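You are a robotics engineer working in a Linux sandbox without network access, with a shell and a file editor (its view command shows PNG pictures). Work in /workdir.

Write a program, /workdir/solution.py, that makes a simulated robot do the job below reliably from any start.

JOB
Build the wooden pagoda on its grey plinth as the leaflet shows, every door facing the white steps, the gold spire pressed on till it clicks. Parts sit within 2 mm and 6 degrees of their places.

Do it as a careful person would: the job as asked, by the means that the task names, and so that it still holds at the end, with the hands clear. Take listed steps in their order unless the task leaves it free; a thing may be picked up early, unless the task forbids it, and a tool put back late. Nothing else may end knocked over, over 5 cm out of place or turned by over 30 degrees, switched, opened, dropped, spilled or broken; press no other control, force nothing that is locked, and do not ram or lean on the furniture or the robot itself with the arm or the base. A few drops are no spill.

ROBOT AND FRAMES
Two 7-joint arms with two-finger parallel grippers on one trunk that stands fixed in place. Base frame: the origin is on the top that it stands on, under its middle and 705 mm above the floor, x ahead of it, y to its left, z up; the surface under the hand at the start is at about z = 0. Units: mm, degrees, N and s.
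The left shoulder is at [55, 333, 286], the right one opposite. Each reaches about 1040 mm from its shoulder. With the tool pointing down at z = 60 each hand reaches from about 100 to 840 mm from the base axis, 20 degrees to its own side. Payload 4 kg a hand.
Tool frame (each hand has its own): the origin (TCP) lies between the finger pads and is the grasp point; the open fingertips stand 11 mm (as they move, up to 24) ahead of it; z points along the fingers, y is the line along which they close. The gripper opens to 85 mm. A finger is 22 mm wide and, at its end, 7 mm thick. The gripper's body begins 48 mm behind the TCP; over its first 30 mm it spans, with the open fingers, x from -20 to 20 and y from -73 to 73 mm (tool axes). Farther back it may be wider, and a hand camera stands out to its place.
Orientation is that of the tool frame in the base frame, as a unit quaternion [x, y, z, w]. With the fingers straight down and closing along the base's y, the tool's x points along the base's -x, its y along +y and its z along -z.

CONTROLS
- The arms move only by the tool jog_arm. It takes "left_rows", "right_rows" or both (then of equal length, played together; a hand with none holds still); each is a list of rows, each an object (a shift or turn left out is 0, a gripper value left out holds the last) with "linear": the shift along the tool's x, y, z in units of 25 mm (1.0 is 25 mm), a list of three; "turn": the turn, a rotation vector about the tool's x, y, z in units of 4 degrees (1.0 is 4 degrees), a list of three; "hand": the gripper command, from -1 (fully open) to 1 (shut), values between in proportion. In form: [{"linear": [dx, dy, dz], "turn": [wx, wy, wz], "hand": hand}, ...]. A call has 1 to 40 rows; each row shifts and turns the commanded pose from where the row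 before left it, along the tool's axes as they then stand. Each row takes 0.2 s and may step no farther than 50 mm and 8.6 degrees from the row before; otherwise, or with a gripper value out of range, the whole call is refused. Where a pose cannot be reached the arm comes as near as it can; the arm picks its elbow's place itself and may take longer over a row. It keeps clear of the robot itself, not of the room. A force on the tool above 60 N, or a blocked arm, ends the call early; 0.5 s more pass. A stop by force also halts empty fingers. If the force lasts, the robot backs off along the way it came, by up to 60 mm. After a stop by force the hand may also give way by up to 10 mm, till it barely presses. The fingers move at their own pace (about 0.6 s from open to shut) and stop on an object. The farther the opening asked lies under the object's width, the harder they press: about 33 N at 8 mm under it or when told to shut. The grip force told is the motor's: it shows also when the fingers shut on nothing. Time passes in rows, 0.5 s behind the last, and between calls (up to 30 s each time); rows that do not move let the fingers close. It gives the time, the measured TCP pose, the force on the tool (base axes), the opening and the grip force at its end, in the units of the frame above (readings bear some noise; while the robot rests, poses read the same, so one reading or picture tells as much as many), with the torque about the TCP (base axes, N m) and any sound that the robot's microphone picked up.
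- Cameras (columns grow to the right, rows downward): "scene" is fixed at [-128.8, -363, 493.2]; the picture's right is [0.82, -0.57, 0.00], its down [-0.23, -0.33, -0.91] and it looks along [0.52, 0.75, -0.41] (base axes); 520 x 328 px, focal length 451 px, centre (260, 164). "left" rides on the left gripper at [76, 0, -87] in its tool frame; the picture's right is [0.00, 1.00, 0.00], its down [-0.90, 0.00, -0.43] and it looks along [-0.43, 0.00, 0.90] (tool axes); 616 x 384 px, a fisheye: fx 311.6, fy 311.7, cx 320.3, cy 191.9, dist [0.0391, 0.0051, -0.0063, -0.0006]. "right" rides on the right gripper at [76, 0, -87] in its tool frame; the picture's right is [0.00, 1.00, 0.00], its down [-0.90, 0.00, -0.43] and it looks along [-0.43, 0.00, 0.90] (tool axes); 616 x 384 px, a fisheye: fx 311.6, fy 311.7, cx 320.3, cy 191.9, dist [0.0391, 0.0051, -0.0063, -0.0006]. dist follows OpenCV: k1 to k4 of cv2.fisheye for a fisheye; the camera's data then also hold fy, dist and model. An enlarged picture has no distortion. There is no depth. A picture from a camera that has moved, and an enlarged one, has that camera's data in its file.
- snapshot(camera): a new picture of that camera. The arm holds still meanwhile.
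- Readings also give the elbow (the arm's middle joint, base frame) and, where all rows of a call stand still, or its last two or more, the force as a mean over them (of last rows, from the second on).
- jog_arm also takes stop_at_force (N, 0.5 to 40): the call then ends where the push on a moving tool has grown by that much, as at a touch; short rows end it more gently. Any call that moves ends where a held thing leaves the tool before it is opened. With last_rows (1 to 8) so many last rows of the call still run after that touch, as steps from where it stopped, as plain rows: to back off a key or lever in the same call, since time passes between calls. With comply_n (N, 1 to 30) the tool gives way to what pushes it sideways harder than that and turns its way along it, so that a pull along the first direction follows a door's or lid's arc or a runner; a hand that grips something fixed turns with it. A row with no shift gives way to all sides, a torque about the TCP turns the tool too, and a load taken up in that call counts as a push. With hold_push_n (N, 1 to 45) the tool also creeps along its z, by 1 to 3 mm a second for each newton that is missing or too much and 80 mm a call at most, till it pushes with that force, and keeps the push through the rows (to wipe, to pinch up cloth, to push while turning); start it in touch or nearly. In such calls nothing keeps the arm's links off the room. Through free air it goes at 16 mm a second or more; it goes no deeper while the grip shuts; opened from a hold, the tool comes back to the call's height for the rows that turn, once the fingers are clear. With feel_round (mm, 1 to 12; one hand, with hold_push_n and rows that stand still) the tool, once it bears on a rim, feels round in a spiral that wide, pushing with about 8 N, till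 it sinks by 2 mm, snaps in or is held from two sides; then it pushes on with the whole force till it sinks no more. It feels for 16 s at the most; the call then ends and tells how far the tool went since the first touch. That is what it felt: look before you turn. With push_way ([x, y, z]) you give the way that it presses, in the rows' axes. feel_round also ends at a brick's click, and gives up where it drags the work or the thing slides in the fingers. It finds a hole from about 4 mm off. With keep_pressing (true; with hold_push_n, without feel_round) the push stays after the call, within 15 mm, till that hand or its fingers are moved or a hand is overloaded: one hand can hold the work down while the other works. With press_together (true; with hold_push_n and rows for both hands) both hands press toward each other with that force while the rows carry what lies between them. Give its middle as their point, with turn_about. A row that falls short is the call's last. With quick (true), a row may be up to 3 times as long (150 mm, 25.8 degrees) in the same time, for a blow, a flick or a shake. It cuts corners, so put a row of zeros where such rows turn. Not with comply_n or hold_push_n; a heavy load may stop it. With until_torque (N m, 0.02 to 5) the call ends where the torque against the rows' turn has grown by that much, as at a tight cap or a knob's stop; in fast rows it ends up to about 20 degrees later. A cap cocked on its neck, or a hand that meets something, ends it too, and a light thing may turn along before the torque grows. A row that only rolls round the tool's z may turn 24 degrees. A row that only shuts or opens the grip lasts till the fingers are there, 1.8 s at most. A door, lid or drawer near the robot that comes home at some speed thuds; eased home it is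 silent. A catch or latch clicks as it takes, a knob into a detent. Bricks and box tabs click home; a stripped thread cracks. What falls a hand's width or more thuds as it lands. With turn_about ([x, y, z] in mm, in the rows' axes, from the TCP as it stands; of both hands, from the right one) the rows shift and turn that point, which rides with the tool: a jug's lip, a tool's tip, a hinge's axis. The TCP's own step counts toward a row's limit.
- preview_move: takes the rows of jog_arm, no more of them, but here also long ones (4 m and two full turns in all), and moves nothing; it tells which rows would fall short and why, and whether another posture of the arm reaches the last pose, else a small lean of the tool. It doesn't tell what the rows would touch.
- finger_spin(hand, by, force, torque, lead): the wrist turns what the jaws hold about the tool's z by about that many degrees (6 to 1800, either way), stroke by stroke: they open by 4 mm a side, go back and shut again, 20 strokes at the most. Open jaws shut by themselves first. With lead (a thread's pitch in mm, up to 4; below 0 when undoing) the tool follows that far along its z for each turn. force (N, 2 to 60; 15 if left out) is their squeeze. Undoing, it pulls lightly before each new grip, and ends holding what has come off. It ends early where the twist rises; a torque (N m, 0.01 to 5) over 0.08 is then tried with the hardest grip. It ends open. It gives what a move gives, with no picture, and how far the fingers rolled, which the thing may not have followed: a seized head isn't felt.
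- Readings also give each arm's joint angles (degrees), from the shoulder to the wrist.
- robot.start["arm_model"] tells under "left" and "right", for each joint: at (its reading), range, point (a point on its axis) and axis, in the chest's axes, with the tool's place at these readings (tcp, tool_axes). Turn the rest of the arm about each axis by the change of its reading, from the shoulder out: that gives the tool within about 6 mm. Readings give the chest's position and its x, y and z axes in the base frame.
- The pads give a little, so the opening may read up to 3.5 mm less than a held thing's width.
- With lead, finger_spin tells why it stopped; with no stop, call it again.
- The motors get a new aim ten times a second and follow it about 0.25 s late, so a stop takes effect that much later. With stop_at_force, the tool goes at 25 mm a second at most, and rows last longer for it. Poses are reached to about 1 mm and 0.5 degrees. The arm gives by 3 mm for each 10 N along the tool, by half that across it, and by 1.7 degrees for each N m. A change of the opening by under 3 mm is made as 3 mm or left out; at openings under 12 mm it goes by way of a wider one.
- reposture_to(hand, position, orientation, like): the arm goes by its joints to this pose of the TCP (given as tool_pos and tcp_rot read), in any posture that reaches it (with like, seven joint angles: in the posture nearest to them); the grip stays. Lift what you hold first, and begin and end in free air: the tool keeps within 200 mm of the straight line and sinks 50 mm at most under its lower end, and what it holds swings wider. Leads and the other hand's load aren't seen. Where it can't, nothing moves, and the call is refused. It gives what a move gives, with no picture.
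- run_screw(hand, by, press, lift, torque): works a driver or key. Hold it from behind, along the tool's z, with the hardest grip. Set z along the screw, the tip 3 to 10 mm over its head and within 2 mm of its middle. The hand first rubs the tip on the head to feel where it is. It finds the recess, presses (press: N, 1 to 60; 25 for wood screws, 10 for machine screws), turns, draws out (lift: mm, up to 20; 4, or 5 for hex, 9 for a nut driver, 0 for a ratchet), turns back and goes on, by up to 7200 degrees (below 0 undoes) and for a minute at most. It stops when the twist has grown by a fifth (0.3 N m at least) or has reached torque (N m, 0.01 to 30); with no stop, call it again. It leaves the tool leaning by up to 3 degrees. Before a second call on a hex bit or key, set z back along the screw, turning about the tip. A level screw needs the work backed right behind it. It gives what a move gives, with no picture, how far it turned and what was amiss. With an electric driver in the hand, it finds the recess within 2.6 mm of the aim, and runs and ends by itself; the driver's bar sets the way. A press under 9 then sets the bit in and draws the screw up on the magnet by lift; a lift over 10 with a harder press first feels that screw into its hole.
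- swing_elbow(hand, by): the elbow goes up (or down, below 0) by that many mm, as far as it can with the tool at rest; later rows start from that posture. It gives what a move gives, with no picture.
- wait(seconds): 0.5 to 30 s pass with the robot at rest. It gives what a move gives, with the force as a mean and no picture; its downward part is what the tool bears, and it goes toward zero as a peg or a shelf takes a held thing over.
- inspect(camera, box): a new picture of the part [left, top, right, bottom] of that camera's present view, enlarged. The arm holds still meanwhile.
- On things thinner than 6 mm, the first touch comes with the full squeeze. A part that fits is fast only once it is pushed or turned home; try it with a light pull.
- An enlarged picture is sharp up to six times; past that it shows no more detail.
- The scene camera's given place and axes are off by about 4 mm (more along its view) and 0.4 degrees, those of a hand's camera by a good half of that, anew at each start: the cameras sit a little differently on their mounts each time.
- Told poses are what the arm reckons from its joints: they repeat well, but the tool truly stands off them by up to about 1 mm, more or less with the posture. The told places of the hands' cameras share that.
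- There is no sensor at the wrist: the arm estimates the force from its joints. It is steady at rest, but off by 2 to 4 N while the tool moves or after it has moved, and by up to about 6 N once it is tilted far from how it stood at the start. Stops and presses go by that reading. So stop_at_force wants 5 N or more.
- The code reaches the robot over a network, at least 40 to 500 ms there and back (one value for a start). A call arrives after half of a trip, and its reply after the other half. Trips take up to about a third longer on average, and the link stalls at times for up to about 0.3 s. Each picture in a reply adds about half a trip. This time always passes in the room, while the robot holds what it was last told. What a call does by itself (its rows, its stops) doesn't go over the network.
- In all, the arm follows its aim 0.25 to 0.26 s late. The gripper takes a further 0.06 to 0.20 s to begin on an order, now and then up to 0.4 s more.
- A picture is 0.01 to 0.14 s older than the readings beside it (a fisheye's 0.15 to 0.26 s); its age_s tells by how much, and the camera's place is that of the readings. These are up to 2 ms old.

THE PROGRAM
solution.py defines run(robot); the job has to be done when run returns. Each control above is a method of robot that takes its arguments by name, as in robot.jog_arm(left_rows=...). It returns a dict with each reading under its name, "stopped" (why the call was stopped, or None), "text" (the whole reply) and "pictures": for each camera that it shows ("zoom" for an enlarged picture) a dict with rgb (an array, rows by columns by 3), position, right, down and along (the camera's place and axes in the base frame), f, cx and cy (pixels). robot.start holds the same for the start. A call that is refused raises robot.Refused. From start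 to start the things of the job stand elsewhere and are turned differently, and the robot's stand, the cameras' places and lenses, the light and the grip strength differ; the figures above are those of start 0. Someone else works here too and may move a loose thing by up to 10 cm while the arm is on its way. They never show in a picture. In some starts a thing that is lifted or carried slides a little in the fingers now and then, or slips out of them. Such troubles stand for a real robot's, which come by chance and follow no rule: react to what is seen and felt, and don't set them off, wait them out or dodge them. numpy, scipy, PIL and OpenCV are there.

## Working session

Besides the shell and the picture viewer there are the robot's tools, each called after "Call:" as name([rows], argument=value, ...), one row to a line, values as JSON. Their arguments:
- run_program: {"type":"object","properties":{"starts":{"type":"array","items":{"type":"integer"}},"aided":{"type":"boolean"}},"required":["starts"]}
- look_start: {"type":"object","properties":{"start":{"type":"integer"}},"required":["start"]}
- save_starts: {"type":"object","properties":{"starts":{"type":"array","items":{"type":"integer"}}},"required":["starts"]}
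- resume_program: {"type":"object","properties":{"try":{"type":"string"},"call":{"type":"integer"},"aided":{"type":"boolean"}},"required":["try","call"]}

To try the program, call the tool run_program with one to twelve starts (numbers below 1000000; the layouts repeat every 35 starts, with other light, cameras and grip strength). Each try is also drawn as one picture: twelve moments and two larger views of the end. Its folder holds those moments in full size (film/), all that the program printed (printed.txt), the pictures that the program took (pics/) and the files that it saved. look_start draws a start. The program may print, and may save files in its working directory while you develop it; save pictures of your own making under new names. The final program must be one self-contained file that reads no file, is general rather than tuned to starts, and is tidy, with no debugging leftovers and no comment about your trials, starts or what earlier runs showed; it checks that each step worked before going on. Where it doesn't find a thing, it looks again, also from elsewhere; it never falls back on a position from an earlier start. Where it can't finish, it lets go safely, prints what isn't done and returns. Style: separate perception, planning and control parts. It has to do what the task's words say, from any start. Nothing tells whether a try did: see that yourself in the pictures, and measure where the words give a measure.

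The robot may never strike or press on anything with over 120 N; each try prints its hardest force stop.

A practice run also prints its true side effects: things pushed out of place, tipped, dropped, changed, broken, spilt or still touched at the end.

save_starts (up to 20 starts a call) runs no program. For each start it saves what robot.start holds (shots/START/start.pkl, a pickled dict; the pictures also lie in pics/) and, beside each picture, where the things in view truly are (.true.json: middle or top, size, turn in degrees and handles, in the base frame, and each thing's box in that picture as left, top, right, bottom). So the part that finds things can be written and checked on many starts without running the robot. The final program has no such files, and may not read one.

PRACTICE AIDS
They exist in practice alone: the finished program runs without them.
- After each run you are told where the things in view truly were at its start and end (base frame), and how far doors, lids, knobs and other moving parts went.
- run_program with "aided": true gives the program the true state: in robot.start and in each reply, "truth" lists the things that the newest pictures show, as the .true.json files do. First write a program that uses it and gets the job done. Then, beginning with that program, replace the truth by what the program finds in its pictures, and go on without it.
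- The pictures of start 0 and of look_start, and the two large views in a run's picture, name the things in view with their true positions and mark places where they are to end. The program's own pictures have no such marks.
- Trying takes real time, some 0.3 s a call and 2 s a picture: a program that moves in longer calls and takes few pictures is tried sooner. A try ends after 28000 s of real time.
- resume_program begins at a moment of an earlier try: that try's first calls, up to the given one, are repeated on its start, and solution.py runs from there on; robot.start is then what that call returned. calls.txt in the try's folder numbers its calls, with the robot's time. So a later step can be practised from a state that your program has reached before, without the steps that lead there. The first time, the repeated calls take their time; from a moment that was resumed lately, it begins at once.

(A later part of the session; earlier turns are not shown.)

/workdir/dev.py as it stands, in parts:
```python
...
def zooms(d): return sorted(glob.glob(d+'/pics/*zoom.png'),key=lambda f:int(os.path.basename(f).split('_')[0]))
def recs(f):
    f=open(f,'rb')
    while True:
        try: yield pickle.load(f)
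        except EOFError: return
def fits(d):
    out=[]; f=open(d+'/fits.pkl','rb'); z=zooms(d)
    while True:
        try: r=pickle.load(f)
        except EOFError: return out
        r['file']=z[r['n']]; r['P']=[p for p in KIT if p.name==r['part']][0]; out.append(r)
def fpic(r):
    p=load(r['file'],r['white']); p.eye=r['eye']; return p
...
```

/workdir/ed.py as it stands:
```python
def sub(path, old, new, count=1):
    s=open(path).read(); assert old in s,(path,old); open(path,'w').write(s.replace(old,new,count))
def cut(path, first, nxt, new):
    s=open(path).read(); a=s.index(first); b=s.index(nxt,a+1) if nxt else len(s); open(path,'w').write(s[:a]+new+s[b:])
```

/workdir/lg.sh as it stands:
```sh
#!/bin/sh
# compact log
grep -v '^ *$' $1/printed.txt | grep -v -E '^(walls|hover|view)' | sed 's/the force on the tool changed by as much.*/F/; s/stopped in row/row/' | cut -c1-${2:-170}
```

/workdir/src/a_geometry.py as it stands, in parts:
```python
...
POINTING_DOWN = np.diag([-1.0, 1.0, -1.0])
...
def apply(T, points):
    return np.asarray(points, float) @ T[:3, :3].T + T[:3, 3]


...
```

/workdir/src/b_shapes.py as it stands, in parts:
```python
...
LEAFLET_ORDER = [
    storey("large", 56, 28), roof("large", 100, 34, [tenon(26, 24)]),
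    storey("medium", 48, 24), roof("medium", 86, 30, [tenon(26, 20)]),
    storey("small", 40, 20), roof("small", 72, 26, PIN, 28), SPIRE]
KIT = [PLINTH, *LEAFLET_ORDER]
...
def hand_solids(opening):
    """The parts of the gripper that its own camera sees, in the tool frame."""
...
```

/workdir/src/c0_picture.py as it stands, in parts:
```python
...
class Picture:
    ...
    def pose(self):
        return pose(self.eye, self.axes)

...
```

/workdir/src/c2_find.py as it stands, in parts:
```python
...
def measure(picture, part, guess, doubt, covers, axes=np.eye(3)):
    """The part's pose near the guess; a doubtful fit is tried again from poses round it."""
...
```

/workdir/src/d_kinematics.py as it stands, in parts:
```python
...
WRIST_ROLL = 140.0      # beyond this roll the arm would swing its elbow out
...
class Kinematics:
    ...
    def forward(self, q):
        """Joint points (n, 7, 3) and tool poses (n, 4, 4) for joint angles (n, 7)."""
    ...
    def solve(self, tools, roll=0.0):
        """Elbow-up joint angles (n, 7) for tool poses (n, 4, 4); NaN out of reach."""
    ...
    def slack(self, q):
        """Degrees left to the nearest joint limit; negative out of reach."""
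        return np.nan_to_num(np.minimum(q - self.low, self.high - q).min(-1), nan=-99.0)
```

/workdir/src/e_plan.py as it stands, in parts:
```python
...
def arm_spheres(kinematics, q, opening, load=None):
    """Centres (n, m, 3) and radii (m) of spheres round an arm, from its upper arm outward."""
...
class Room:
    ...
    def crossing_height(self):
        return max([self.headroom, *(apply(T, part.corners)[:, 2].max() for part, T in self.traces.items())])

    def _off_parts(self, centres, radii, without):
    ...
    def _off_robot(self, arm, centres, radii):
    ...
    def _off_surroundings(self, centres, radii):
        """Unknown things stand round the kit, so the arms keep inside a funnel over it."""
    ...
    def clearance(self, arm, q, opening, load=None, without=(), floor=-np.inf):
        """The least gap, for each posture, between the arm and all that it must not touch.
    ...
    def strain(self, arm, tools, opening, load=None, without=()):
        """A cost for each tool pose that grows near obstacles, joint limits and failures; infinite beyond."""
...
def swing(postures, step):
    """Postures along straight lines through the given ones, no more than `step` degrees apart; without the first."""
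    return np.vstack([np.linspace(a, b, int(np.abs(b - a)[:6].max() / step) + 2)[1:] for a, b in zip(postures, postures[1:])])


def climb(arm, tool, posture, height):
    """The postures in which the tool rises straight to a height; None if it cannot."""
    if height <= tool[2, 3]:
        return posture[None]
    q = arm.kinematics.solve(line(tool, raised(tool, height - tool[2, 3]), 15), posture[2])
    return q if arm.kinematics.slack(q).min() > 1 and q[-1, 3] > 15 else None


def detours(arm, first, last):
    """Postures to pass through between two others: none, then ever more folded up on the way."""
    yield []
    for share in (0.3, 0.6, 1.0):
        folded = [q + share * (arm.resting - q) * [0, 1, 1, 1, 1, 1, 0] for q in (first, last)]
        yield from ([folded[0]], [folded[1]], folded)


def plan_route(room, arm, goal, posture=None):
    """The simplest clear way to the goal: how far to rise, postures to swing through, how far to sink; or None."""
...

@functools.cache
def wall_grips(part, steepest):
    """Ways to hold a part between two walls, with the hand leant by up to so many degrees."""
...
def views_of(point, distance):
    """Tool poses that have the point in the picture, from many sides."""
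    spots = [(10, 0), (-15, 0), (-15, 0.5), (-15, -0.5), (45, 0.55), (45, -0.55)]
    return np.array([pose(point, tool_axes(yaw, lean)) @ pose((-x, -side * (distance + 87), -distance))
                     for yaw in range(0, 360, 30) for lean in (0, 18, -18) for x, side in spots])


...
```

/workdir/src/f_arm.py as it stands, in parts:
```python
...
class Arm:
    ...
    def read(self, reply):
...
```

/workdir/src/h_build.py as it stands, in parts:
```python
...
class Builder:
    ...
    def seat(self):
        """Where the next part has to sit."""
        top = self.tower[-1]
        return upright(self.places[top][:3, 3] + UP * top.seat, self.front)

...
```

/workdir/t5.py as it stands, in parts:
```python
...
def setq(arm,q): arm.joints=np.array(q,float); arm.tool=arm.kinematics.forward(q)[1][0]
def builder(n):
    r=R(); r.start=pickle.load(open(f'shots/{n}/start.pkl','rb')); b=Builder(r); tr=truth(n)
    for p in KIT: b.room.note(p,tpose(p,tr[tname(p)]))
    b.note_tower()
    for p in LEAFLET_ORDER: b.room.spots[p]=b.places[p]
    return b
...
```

```bash
cd /workdir && cat t5.py; cat t13.py
```

```text
# offline planning test on all layouts
exec(open("dev.py").read()); exec("".join(open(f).read() for f in sorted(glob.glob("src/[f-h]*.py"))))
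import time
class R: Refused=ValueError
def setq(arm,q): arm.joints=np.array(q,float); arm.tool=arm.kinematics.forward(q)[1][0]
def builder(n):
    r=R(); r.start=pickle.load(open(f'shots/{n}/start.pkl','rb')); b=Builder(r); tr=truth(n)
    for p in KIT: b.room.note(p,tpose(p,tr[tname(p)]))
    b.note_tower()
    for p in LEAFLET_ORDER: b.room.spots[p]=b.places[p]
    return b
if __name__=='__main__':
  for n in map(int,sys.argv[1:]) if sys.argv[1:] else range(35):
    b=builder(n); t0=time.time(); out=[]
    for p in LEAFLET_ORDER:
        seat=b.seat(); seats=seats_like(p,seat); home=b.places[p]; word=''
        G=mounting_grips(p); grips,costs=G.poses,G.costs
        for arm in b.arms:
            for a in b.arms: setq(a,a.resting); a.opening=85; a.load=None
            b.places[p]=home
            cost=costs+station_costs(b.room,arm,p,[home],G)[0]+station_costs(b.room,arm,p,seats,G).min(0)
            order=[i for i in np.argsort(cost) if np.isfinite(cost[i])]
            for i in order[:1]+order[-1:]:
                for a in b.arms: setq(a,a.resting); a.opening=85; a.load=None
                b.places[p]=home; load=Load(p,grips[i],G.width)
                pick=load.tool_for(home); r1=plan_route(b.room,arm,raised(pick,70))
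                del b.places[p]; arm.load=load; arm.opening=p.grip_width; setq(arm,arm.kinematics.solve(raised(pick,30))[0])
                tool=load.tool_for(plan_goal(b.room,arm,seats))
                r2=plan_route(b.room,arm,raised(tool,40))
                b.places[p]=seat; arm.load=None; arm.opening=85; setq(arm,arm.kinematics.solve(raised(tool,70))[0])
                r3=plan_route(b.room,arm,arm.kinematics.forward(arm.resting)[1][0],arm.resting)
                word+=f"{arm.name[0]}{cost[i]:.0f}"+''.join('' if x else f'!{k}' for k,x in enumerate((r1,r2,r3)))
        out.append(word or 'NONE')
        b.places[p]=seat; b.tower.append(p)
    print(n,' '.join(f'{o:17s}' for o in out),round(time.time()-t0,1),flush=True)
# offline: can fallen parts be righted?
exec(open('t5.py').read().split("if __name__")[0])
rng=np.random.default_rng(int(sys.argv[1])); stat=collections.Counter()
for trial in range(int(sys.argv[2])):
    n=rng.integers(35); b=builder(n); k=rng.integers(7); p=LEAFLET_ORDER[k]
    for q in LEAFLET_ORDER[:k]: b.places[q]=b.seat(); b.tower.append(q)
    home=b.places.pop(p); tip=rng.choice(p.rests[1:])
    while True:
        u=rng.uniform(); xy=home[:2,3]*(1-u)+u*b.seat()[:2,3]+rng.normal(size=2)*45
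        T=upright([*xy,0],rng.uniform(0,360))@lying(p,tip,90*rng.integers(4) if p.period else 0,floor=3)
        pts=apply(T,p.shell)
        if min(s.distance(apply(inverse(X),pts)).min() for S,X in b.room.bodies() for s in S)>2: break
    b.room.note(p,T); seats=seats_like(p,b.seat()); log=[]; t0=time.time(); ok=False
    for a in b.arms: setq(a,a.resting); a.opening=85; a.load=None
    for step in range(5):
        T=b.places[p]
        arm,load=plan_transfer(b.room,p,mounting_grips(p),seats)
        if arm: ok=True; break
        S=b.stopovers(p,T); arm,load=plan_transfer(b.room,p,righting_grips(p,T),*S)
        if arm is None: log.append('NONE'); break
        pick=load.tool_for(T); r1=plan_route(b.room,arm,raised(pick,70))
        arm.load=load; del b.places[p]; arm.opening=load.width; setq(arm,arm.kinematics.solve(raised(pick,30))[0]); goal=plan_goal(b.room,arm,*S); r2=plan_route(b.room,arm,load.tool_for(raised(goal,35)))
        log.append(f"{arm.name[0]}{180-tilt_of(pick):.0f}>{180-tilt_of(load.tool_for(goal)):.0f}:t{tilt_of(goal):.0f}"+('' if r1 else '!1')+('' if r2 else '!2'))
        arm.load=None; arm.opening=85; setq(arm,arm.resting); b.room.note(p,settled(p,goal))
    stat[p.kind,int(tip),ok]+=1
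    print(n,p.name,tip,xy.round(),ok,' '.join(log),round(time.time()-t0),flush=True)
print(sorted(stat.items()))
```

```bash
cd /workdir && cat > t14.py <<'E'
exec(open('t5.py').read().split("if __name__")[0])
b=builder(26); r=fits('runs/022_start26')[-1]; print(r['who'],r['tool'].round(2))
L,Rr=b.arms
setq(Rr,Rr.resting); setq(L,L.kinematics.solve(r['tool'])[0]); print(L.joints)
for a in b.arms: a.opening=85
print(b.room.clearance(L,np.array([L.joints,L.resting]),85))
c,rad=arm_spheres(L.kinematics,L.joints,85)
print(b.room._off_parts(c,rad,()),b.room._off_robot(L,c,rad),b.room._off_surroundings(c,rad))
print(plan_route(b.room,L,L.kinematics.forward(L.resting)[1][0],L.resting))
for h in range(0,481,30):
    p=climb(L,L.tool,L.joints,h)
    if p is not None: print(h,b.room.clearance(L,p,85).min(), b.room.clearance(L,swing([p[-1],L.resting],1),85).min())
E
python t14.py
```

```text
locate [[ -0.48  -0.86   0.15  75.16]
 [ -0.82   0.5    0.27 210.22]
 [ -0.31   0.    -0.95 145.89]
 [  0.     0.     0.     1.  ]]
[ 98.8    4.79   0.   142.59   8.44  49.67  15.01]
[24.27 23.23]
[99.] [34.27] [63.25]
None
0 24.26641782518206 -22.004523505067844
30 24.26641782518206 -22.004523505067844
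60 24.26641782518206 -22.004523505067844
90 24.26641782518206 -22.004523505067844
120 24.26641782518206 -22.004523505067844
150 23.939196475886547 -20.753013252376746
180 23.837916835412813 -20.238766273016694
210 4.53460800252941 -16.09946577583885
240 -18.94733208045227 -20.338979590377278
270 -36.90390238990233 -37.00058780877163
300 -50.06630653055436 -50.007044457246025
330 -59.08321284893418 -58.94522735395117
360 -64.4886037241883 -64.30380523843144
390 -66.696896004971 -66.4930530818433
420 -66.72220286490841 -65.81052694927422
450 -66.73962650858982 -62.44745601944953
```

```bash
cd /workdir && ./lg.sh runs/022_start32 150 | grep -v ^lead | sed -n 1,42p; echo; ./lg.sh runs/022_start23 150| grep -v ^lead | sed -n 3,30p;  ./lg.sh runs/022_start22 150| grep -B4 -A4 'met some'
```

```text
left fingers 0.99 [-0.7  0.3 -0.2]
right fingers 0.85 [ 2.7  1.1 -4.3]
located large storey [[236.2 148.7   4.6] y75.4 t0.1 c0.94 a1.00 v1.00] change [-0.1  1.9  1.7]
plan large storey right lean 0
located large storey [[236.5 147.7   4.5] y-14.8 t0.1 c0.95 a1.00 v1.00] change [ 0.3 -1.  -0.1]
before closing [[236.9 147.3   4.6] y-14.7 t0.0 c0.67 a1.00 v1.00] change [ 0.4 -0.4  0.1] tool off [-0.4  1.1 -0.5]
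held large storey [[236.8 147.   35.1] y-14.6 t0.2 c0.71 a1.00 v0.87] change [-0.2  0.3 -0.3] [0.1 0.2 0. ]
  reply 72.6 None row 17 (right hand): the held thing left the tool; the commanded pose is now the measured one
SLIP large storey [270. -53.  67.]
Setback: the large storey slipped out of the fingers.
confirm large storey [[208.9 -18.1  -2.2] y-130.7 t0.1 c0.97 a0.96 v1.00]
located large storey [[206.6 -15.9  -2.1] y-130.7 t0.1 c0.91 a1.00 v1.00] change [-2.3  2.1  0.2]
plan large storey left lean 0
located large storey [[207.9 -17.9  -1.1] y-40.6 t0.0 c0.98 a1.00 v1.00] change [ 1.3 -2.   0.9]
before closing [[207.9 -17.1  -0.2] y-40.6 t0.1 c0.80 a1.00 v1.00] change [0.  0.7 0.9] tool off [ 0.2 -0.1 -0.1]
  reply 115.8 None row 3 (left hand): the held thing left the tool; the commanded pose is now the measured one
Setback: the large storey shifted in the fingers.
carried [169. 159. 655.] [163. 155. 655.] left
first fit plinth [[307.7 -68.9  -0.3] y-36.7 t0.4 c0.66 a0.61 v0.76]
second fit plinth [[317.4 -76.2  -0.3] y-36.7 t0.1 c0.99 a0.93 v0.76]
located plinth [[317.4 -76.2  -0.3] y-36.7 t0.1 c0.99 a0.93 v0.76] change [ 12.6 -15.7   3.6]
carried [168. 147. 649.] [166. 145. 649.] left
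located plinth [[317.5 -76.2  -0.4] y-36.8 t0.2 c0.95 a0.85 v0.88] change [ 0.1  0.  -0.2]
first held large storey [[259.1 -37.1  47.3] y-36.5 t5.0 c0.69 a0.53 v0.74]
held large storey [[258.3 -30.9  31.6] y-37.3 t0.7 c0.93 a1.00 v0.64] change [-0.2 -0.3 31.6] [0.5 0.3 0.7]
held large storey [[317.5 -76.7  44.1] y-36.5 t0.0 c0.94 a1.00 v0.65] change [-0.1  0.3  0. ] [-0.3 -0.1 -0.4]
  reply 143.2 None row 13 (left hand): F
lowered large storey [-0.18  0.45 -0.86]
eased [-0.9  0.7 -0.5] [-1.8 -0.3  0.1]
located large storey [[316.  -75.1  22.5] y-37.0 t0.3 c0.99 a1.00 v0.86] change [-0.6  0.4 -0.5]
SEATED large storey [-1.5  1.1 -1.1] -0.2
plan large roof right lean 0
located large roof [[327.2 241.3   6.2] y2.9 t0.2 c0.92 a0.84 v1.00] change [ -1. -19.   3.]
plan large roof right lean 0
located large roof [[326.4 240.1   4.8] y3.0 t0.1 c0.93 a1.00 v1.00] change [-0.7 -1.2 -1.5]
before closing [[326.6 240.2   4.4] y3.2 t0.1 c0.93 a0.99 v0.84] change [ 0.2  0.1 -0.3] tool off [-0.7 -0.2  0.3]
held large roof [[326.5 239.9  35.4] y3.2 t0.0 c0.91 a0.98 v0.75] change [ 0.1  0.6 -0.6] [ 0.  -0.3 -0. ]
carried [ 101. -277.  701.] [ 107. -281.  701.] right
located large storey [[317.4 -75.5  22. ] y-37.1 t0.1 c0.98 a1.00 v0.86] change [ 1.4 -0.4 -0.5]
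held large roof [[ 238.6 -110.3  120.7] y-36.8 t0.2 c0.97 a0.99 v0.75] change [ 0.1  0.  -0. ] [ 0.  -0.1  0. ]
held large roof [[315.9 -75.   76.7] y-37.3 t0.4 c0.97 a0.99 v0.75] change [-0.1  0.  -0.1] [-0.  -0.3 -0. ]
  reply 182.0 None row 6 (right hand): F

located large storey [[234.7 163.6   3.2] y77.5 t0.0 c0.93 a1.00 v1.00] change [3.1 1.3 0.5]
plan large storey right lean 0
located large storey [[232.9 162.2   5.9] y-12.2 t0.2 c0.94 a1.00 v1.00] change [-1.9 -1.4  2.7]
  reply 73.8 None row 8 (right hand): F
Setback: the fingers met something on their way to the large storey.
plan large storey right lean 0
first fit large storey [[224.3 147.2   2.3] y-12.7 t1.5 c0.11 a0.27 v0.91]
second fit large storey [[256.5 182.9   5.8] y-12.9 t0.1 c0.97 a1.00 v1.00]
located large storey [[256.5 182.9   5.8] y-12.9 t0.1 c0.97 a1.00 v1.00] change [23.7 20.7 -0.1]
located large storey [[258.5 183.4   3.7] y-13.4 t0.1 c0.88 a1.00 v1.00] change [ 1.9  0.5 -2.1]
plan large storey right lean 0
located large storey [[256.7 182.8   5.6] y-13.0 t0.2 c0.99 a1.00 v1.00] change [-1.8 -0.6  1.9]
before closing [[256.  182.8   6.7] y-13.1 t0.3 c0.87 a1.00 v1.00] change [-0.6 -0.   1. ] tool off [-0.3  0.1 -0.1]
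  reply 123.9 None row 4 (right hand): the held thing left the tool; the commanded pose is now the measured one
Setback: the large storey shifted in the fingers.
carried [ 162. -156.  655.] [ 183. -172.  656.] right
located plinth [[305.  -64.6   0.6] y-49.4 t0.1 c0.92 a0.95 v0.80] change [2.2 2.1 4.3]
first held large storey [[290.2 -25.7  45.1] y-48.6 t4.9 c0.68 a0.54 v0.74]
held large storey [[290.  -19.9  29.2] y-48.9 t0.5 c0.95 a1.00 v0.58] change [ 1.  -1.2 30.9] [ 0.6  0.2 -0.5]
held large storey [[303.3 -63.6  44.7] y-49.4 t0.5 c0.96 a1.00 v0.65] change [-0.5  0.1 -0.1] [-0.1 -0.5 -0.1]
  reply 146.8 None row 12 (right hand): F
lowered large storey [ 0.35 -0.72 -0.56]
eased [-0.  -0.4 -0.3] [-1.8  0.1  0.4]
located large storey [[304.7 -65.4  23.6] y-49.3 t0.4 c0.98 a1.00 v0.86] change [-0.2 -0.5 -0.6]
SEATED large storey [-0.2 -0.8 -1. ] 0.1
plan large roof right lean 0
located large roof [[320.7 278.4   6.4] y3.7 t0.2 c0.94 a1.00 v1.00] change [ 1.4 -0.7  3.9]
before closing [[320.5 278.1   6.4] y3.8 t0.2 c0.93 a0.98 v0.83] change [-0.2 -0.3  0.1] tool off [-0.5  0.1 -0.8]
SEATED large storey [ 0.6 -0.  -0.5] -0.3
plan large roof left lean 0
located large roof [[263.7 808.9   4.4] y10.5 t0.1 c0.97 a0.99 v1.00] change [-0.6  0.5  0.2]
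  reply 144.1 None row 9 (left hand): F
Setback: the fingers met something on their way to the large roof.
plan large roof left lean 0
first fit large roof [[247.9 785.4   4.6] y13.3 t0.5 c0.57 a0.56 v0.96]
second fit large roof [[237.5 782.9   4.1] y13.3 t0.6 c0.97 a0.90 v1.00]
located large roof [[237.5 782.9   4.1] y13.3 t0.6 c0.97 a0.90 v1.00] change [-26.1 -26.   -0.4]
```

```bash
cd /workdir && python - <<'E'
from ed import *
cut('src/e_plan.py','def detours(','@functools.cache\ndef wall_grips','''def crossing_gap(room, arm, postures):
    return room.clearance(arm, swing(postures, 1), arm.opening, arm.load, floor=room.crossing_height()).min()


def waypoints(room, arm, gap):
    """Free postures with the hand pointing down, scattered over the arm's side of the room."""
    rng = np.random.default_rng(0)
    points = rng.uniform((0, -450, 120), (520, 450, 620), (600, 3)) + arm.base * (0, 1, 0)
    q = arm.kinematics.solve([pose(point, POINTING_DOWN) for point in points])
    q[:, 6] = rng.uniform(-WRIST_ROLL, WRIST_ROLL, len(q))
    q = np.vstack([arm.resting, q[arm.kinematics.slack(q) > 5]])
    return q[room.clearance(arm, q, arm.opening, arm.load) > gap]


def detour(room, arm, first, last, gap):
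    """A way between two postures by one waypoint or two that keeps the gap; or None."""
    def length(postures):
        return np.linalg.norm(np.diff(postures, axis=0) * (1, 1, 1, 1, 1, 1, 0.3), axis=1).sum()

    outward, inward = [], []
    for q in sorted(waypoints(room, arm, gap), key=lambda q: length([first, q, last]))[:150]:
        reached = [crossing_gap(room, arm, leg) > gap for leg in ([first, q], [q, last])]
        if all(reached):
            return [first, q, last]
        outward += [q] * reached[0]
        inward += [q] * reached[1]
    ways = sorted(([first, a, b, last] for a in outward for b in inward), key=length)
    return next((way for way in ways[:200] if crossing_gap(room, arm, way[1:3]) > gap), None)


def plan_route(room, arm, goal, posture=None):
    """The simplest clear way to the goal: how far to rise, postures to swing through, how far to sink; or None."""
    posture = arm.kinematics.solve(goal)[0] if posture is None else posture
    margin = min(20, room.clearance(arm, np.array([arm.joints, posture]), arm.opening, arm.load).min() - 2)
    for gap in margin, min(margin - 1, margin / 2), min(margin - 3, 0):
        ends = []
        for tool, q in (arm.tool, arm.joints), (goal, posture):
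            climbs = {max(tool[2, 3], height): climb(arm, tool, q, height) for height in range(0, 481, 30)}
            ends.append([(height, path[-1]) for height, path in climbs.items()
                         if path is not None and room.clearance(arm, path, arm.opening, arm.load).min() > gap])
        pairs = sorted(itertools.product(*ends), key=lambda pair: max(pair[0][0], pair[1][0]))
        route = next((pair for pair in pairs if crossing_gap(room, arm, [pair[0][1], pair[1][1]]) > gap), None)
        (start, first), (end, last) = route or [min(one, key=lambda climbed: abs(climbed[0] - 270)) for one in ends]
        postures = [first, last] if route else detour(room, arm, first, last, gap) if gap < margin else None
        if postures:
            return start - arm.tool[2, 3], postures, end - goal[2, 3]
    return None


''')
sub('src/e_plan.py','''        outward += [q] * reached[0]
        inward += [q] * reached[1]
''','''        for found, hit in zip((outward, inward), reached):
            found += [q] if hit else []
''')
E
python t14.py | sed -n 7,10p
cat > t15.py <<'E'
# offline: routes between random views and rest
exec(open('t5.py').read().split("if __name__")[0])
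rng=np.random.default_rng(int(sys.argv[1])); stat=collections.Counter(); times=[]
for trial in range(int(sys.argv[2])):
    n=rng.integers(35); b=builder(n); k=rng.integers(8)
    for q in LEAFLET_ORDER[:k]: b.places[q]=b.seat(); b.tower.append(q)
    arm=b.arms[rng.integers(2)]
    for a in b.arms: setq(a,a.resting); a.opening=85; a.load=None
    for hop in range(3):
        p=KIT[rng.integers(8)]; tools=views_of(apply(b.places[p],p.middle),rng.choice([130,130,220,400]))
        c=b.room.strain(arm,tools,85); ok=np.flatnonzero(c<8)
        if not len(ok): continue
        T=tools[rng.choice(ok)]; q=arm.kinematics.solve(T)[0]
        t0=time.time(); r=plan_route(b.room,arm,T); times.append(time.time()-t0)
        stat['go',len(r[1]) if r else 0]+=1
        if not r: print('go',n,arm.name,arm.joints.round(),q.round(),T[:3,3].round())
        setq(arm,q); t0=time.time(); r=plan_route(b.room,arm,arm.kinematics.forward(arm.resting)[1][0],arm.resting); times.append(time.time()-t0)
        stat['rest',len(r[1]) if r else 0]+=1
        if not r: print('rest',n,arm.name,q.round(),T[:3,3].round())
print(sorted(stat.items()),np.percentile(times,[50,90,99,100]))
E
(timeout 500 python t15.py 1 120 > o1.txt & timeout 500 python t15.py 2 120 > o2.txt; wait); cat o1.txt o2.txt
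```

```text
[99.] [34.27] [63.25]
(np.float64(34.13837126259887), [array([ 98.8 ,  -1.  ,   0.  , 138.58,   7.46,  59.38,  16.67]), array([ 30.23,  -2.02,   0.  , 106.98,   0.  ,  75.06,  35.55]), array([12., -8.,  0., 50.,  0., 70.,  0.])], np.float64(0.0))
0 24.26641782518206 -22.004523505067844
30 24.26641782518206 -22.004523505067844
[(('go', 2), 337), (('go', 3), 6), (('rest', 2), 337), (('rest', 3), 6)] [0.03 0.05 0.09 0.41]
go 17 right [  10.   20.    0.   54.  -18.  102. -104.] [131.  -5.   0.  64.  19. 114. 117.] [-45. -75. 572.]
go 17 right [131.  -5.   0.  64.  19. 114. 117.] [ 27.  12.   0.  95. -19.  75. -82.] [356. -70. 315.]
[(('go', 0), 2), (('go', 2), 336), (('go', 3), 2), (('rest', 2), 336), (('rest', 3), 4)] [0.03 0.05 0.1  1.96]
```

```bash
cd /workdir && ./lg.sh runs/022_start32 150 | grep -B6 -A4 'no way'; grep -n -i -B3 -A3 refus runs/022_start32/calls.txt | head -20; cat src/g_move.py | sed -n 12,45p >/dev/null
```

```text
  reply 306.1 None row 13 (left hand): F
lowered small storey [ 0.14 -0.27 -0.71]
eased [-0.8  0.8  0.4] [-1.8 -0.3  0.3]
located small storey [[318.4 -75.8 142.3] y-36.2 t0.1 c0.92 a1.00 v1.00] change [ 0.9 -1.  -1.4]
SEATED small storey [ 0.2 -0.2 -1. ] 0.5
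plan small roof right lean 0
Setback: it found no way there; nothing moved.
plan small roof left lean 0
located small roof [[336.2 110.2   3.5] y5.2 t0.2 c0.94 a0.91 v0.92] change [  0.8 -18.    1.9]
plan small roof right lean 0
located small roof [[337.5 111.    3.4] y5.3 t0.3 c0.97 a0.97 v1.00] change [ 1.3  0.8 -0.1]
```

View /workdir/start0/pics/000_scene.png

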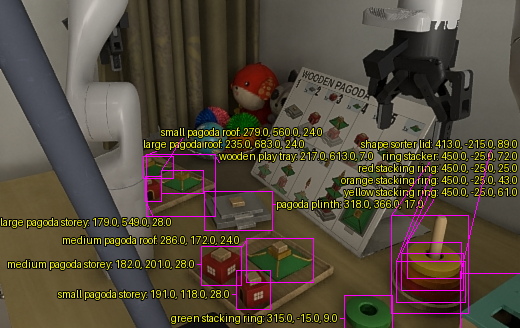

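View /workdir/runs/022_start26/film.png

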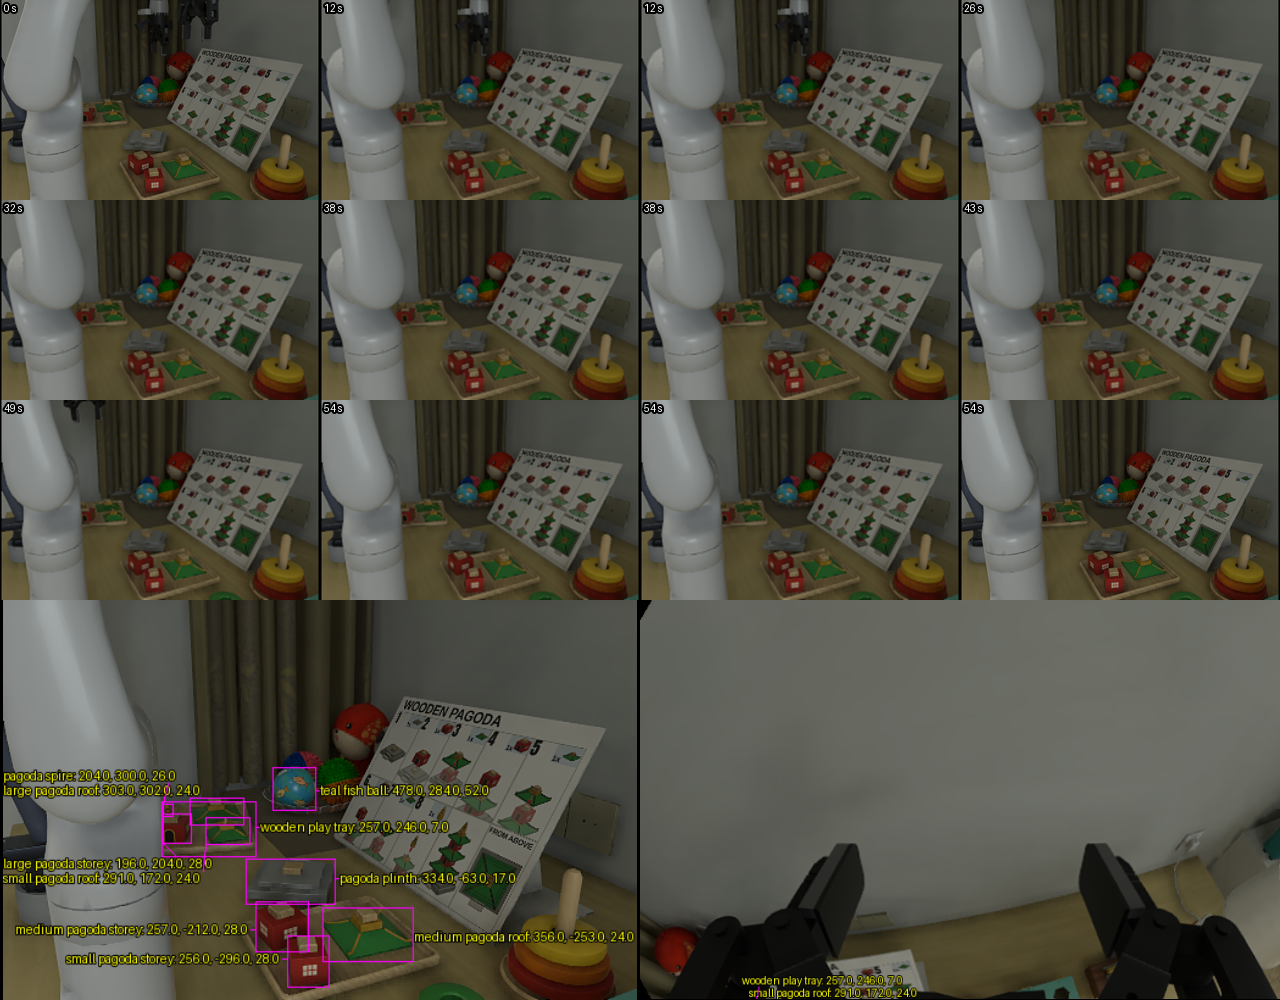

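```bash
cd /workdir && cat > t16.py <<'E'
from dev import *
for d in sys.argv[1:]:
    if not os.path.exists(d+'/final.pkl'): continue
    z=zooms(d); O={}; q=[]
    for r in recs(d+'/final.pkl'):
        r['file']=z[r['n']]; pic=fpic(r); P=r['places']; S=[]
        for k in (0,6):
            covers=[(hand_solids(85),r['tool'])]+[(p.solids+p.extras,T) for j,(p,T) in enumerate(zip(KIT,P)) if j!=k]
            S.append(measure(pic,KIT[k],P[k],(3,3,1.5,0.01,0.01,3),covers))
        O[r['yaw']]=((S[1].pose-S[0].pose)[:3,3],r['arm'][0]); q.append([(s.colour,s.agreement,s.coverage) for s in S])
    print(d[-7:],*[f"{((O[y][0]+O[y+180][0])/2).round(1)}{O[y][1]}{O[y+180][1]}" for y in (0,60,120) if y in O and y+180 in O],np.min(q,0).ravel())
E
python t16.py runs/021* runs/022*
```

```text
start16 [  0.1  -1.  176.7]ll [1.   0.91 0.33 0.92 0.92 0.71]
start17 [ -0.1  -0.8 176.8]rl [ -0.5  -1.1 176.9]rl [0.9  0.94 0.28 0.91 0.92 0.71]
start19 [ -0.8  -0.4 176.6]rl [ -0.9  -1.  176.1]rl [ -0.6  -1.2 175.6]rl [0.97 0.95 0.33 0.82 0.85 0.7 ]
start21 [  0.5  -0.8 175.6]ll [  0.6  -0.8 175.9]ll [  0.5  -1.2 175.7]ll [0.95 0.94 0.3  0.89 0.83 0.71]
start22 [  1.   -1.3 176.5]ll [  0.5  -1.3 175.3]ll [0.94 0.91 0.33 0.86 0.84 0.7 ]
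start23 [ -0.3   0.4 176.7]rr [ -0.5  -0.5 175.2]rl [  0.1  -0.1 176.2]rl [0.94 0.87 0.35 0.81 0.9  0.7 ]
start25 [  0.5  -0.2 176.7]lr [  0.   -0.6 176.1]rl [  0.6  -0.8 175.8]rl [0.96 0.94 0.33 0.84 0.85 0.7 ]
start27 [  2.1   0.1 177. ]rr [  1.9   0.4 176.2]rl [  2.   -0.6 176.1]rl [0.9  0.93 0.31 0.88 0.86 0.71]
start28 [ -1.3   1.2 177.1]ll [ -1.3   1.5 176.5]ll [0.95 0.87 0.34 0.75 0.93 0.7 ]
start32 [ -0.5   1.3 176.5]rr [ -0.1   1.1 176.2]rl [  0.    0.7 175.4]rl [0.95 0.93 0.32 0.89 0.84 0.71]
start34 [ -1.1  -0.  175.9]ll [ -1.1  -0.1 176.2]ll [ -0.8  -0.2 176.7]ll [0.94 0.95 0.32 0.87 0.92 0.71]
```

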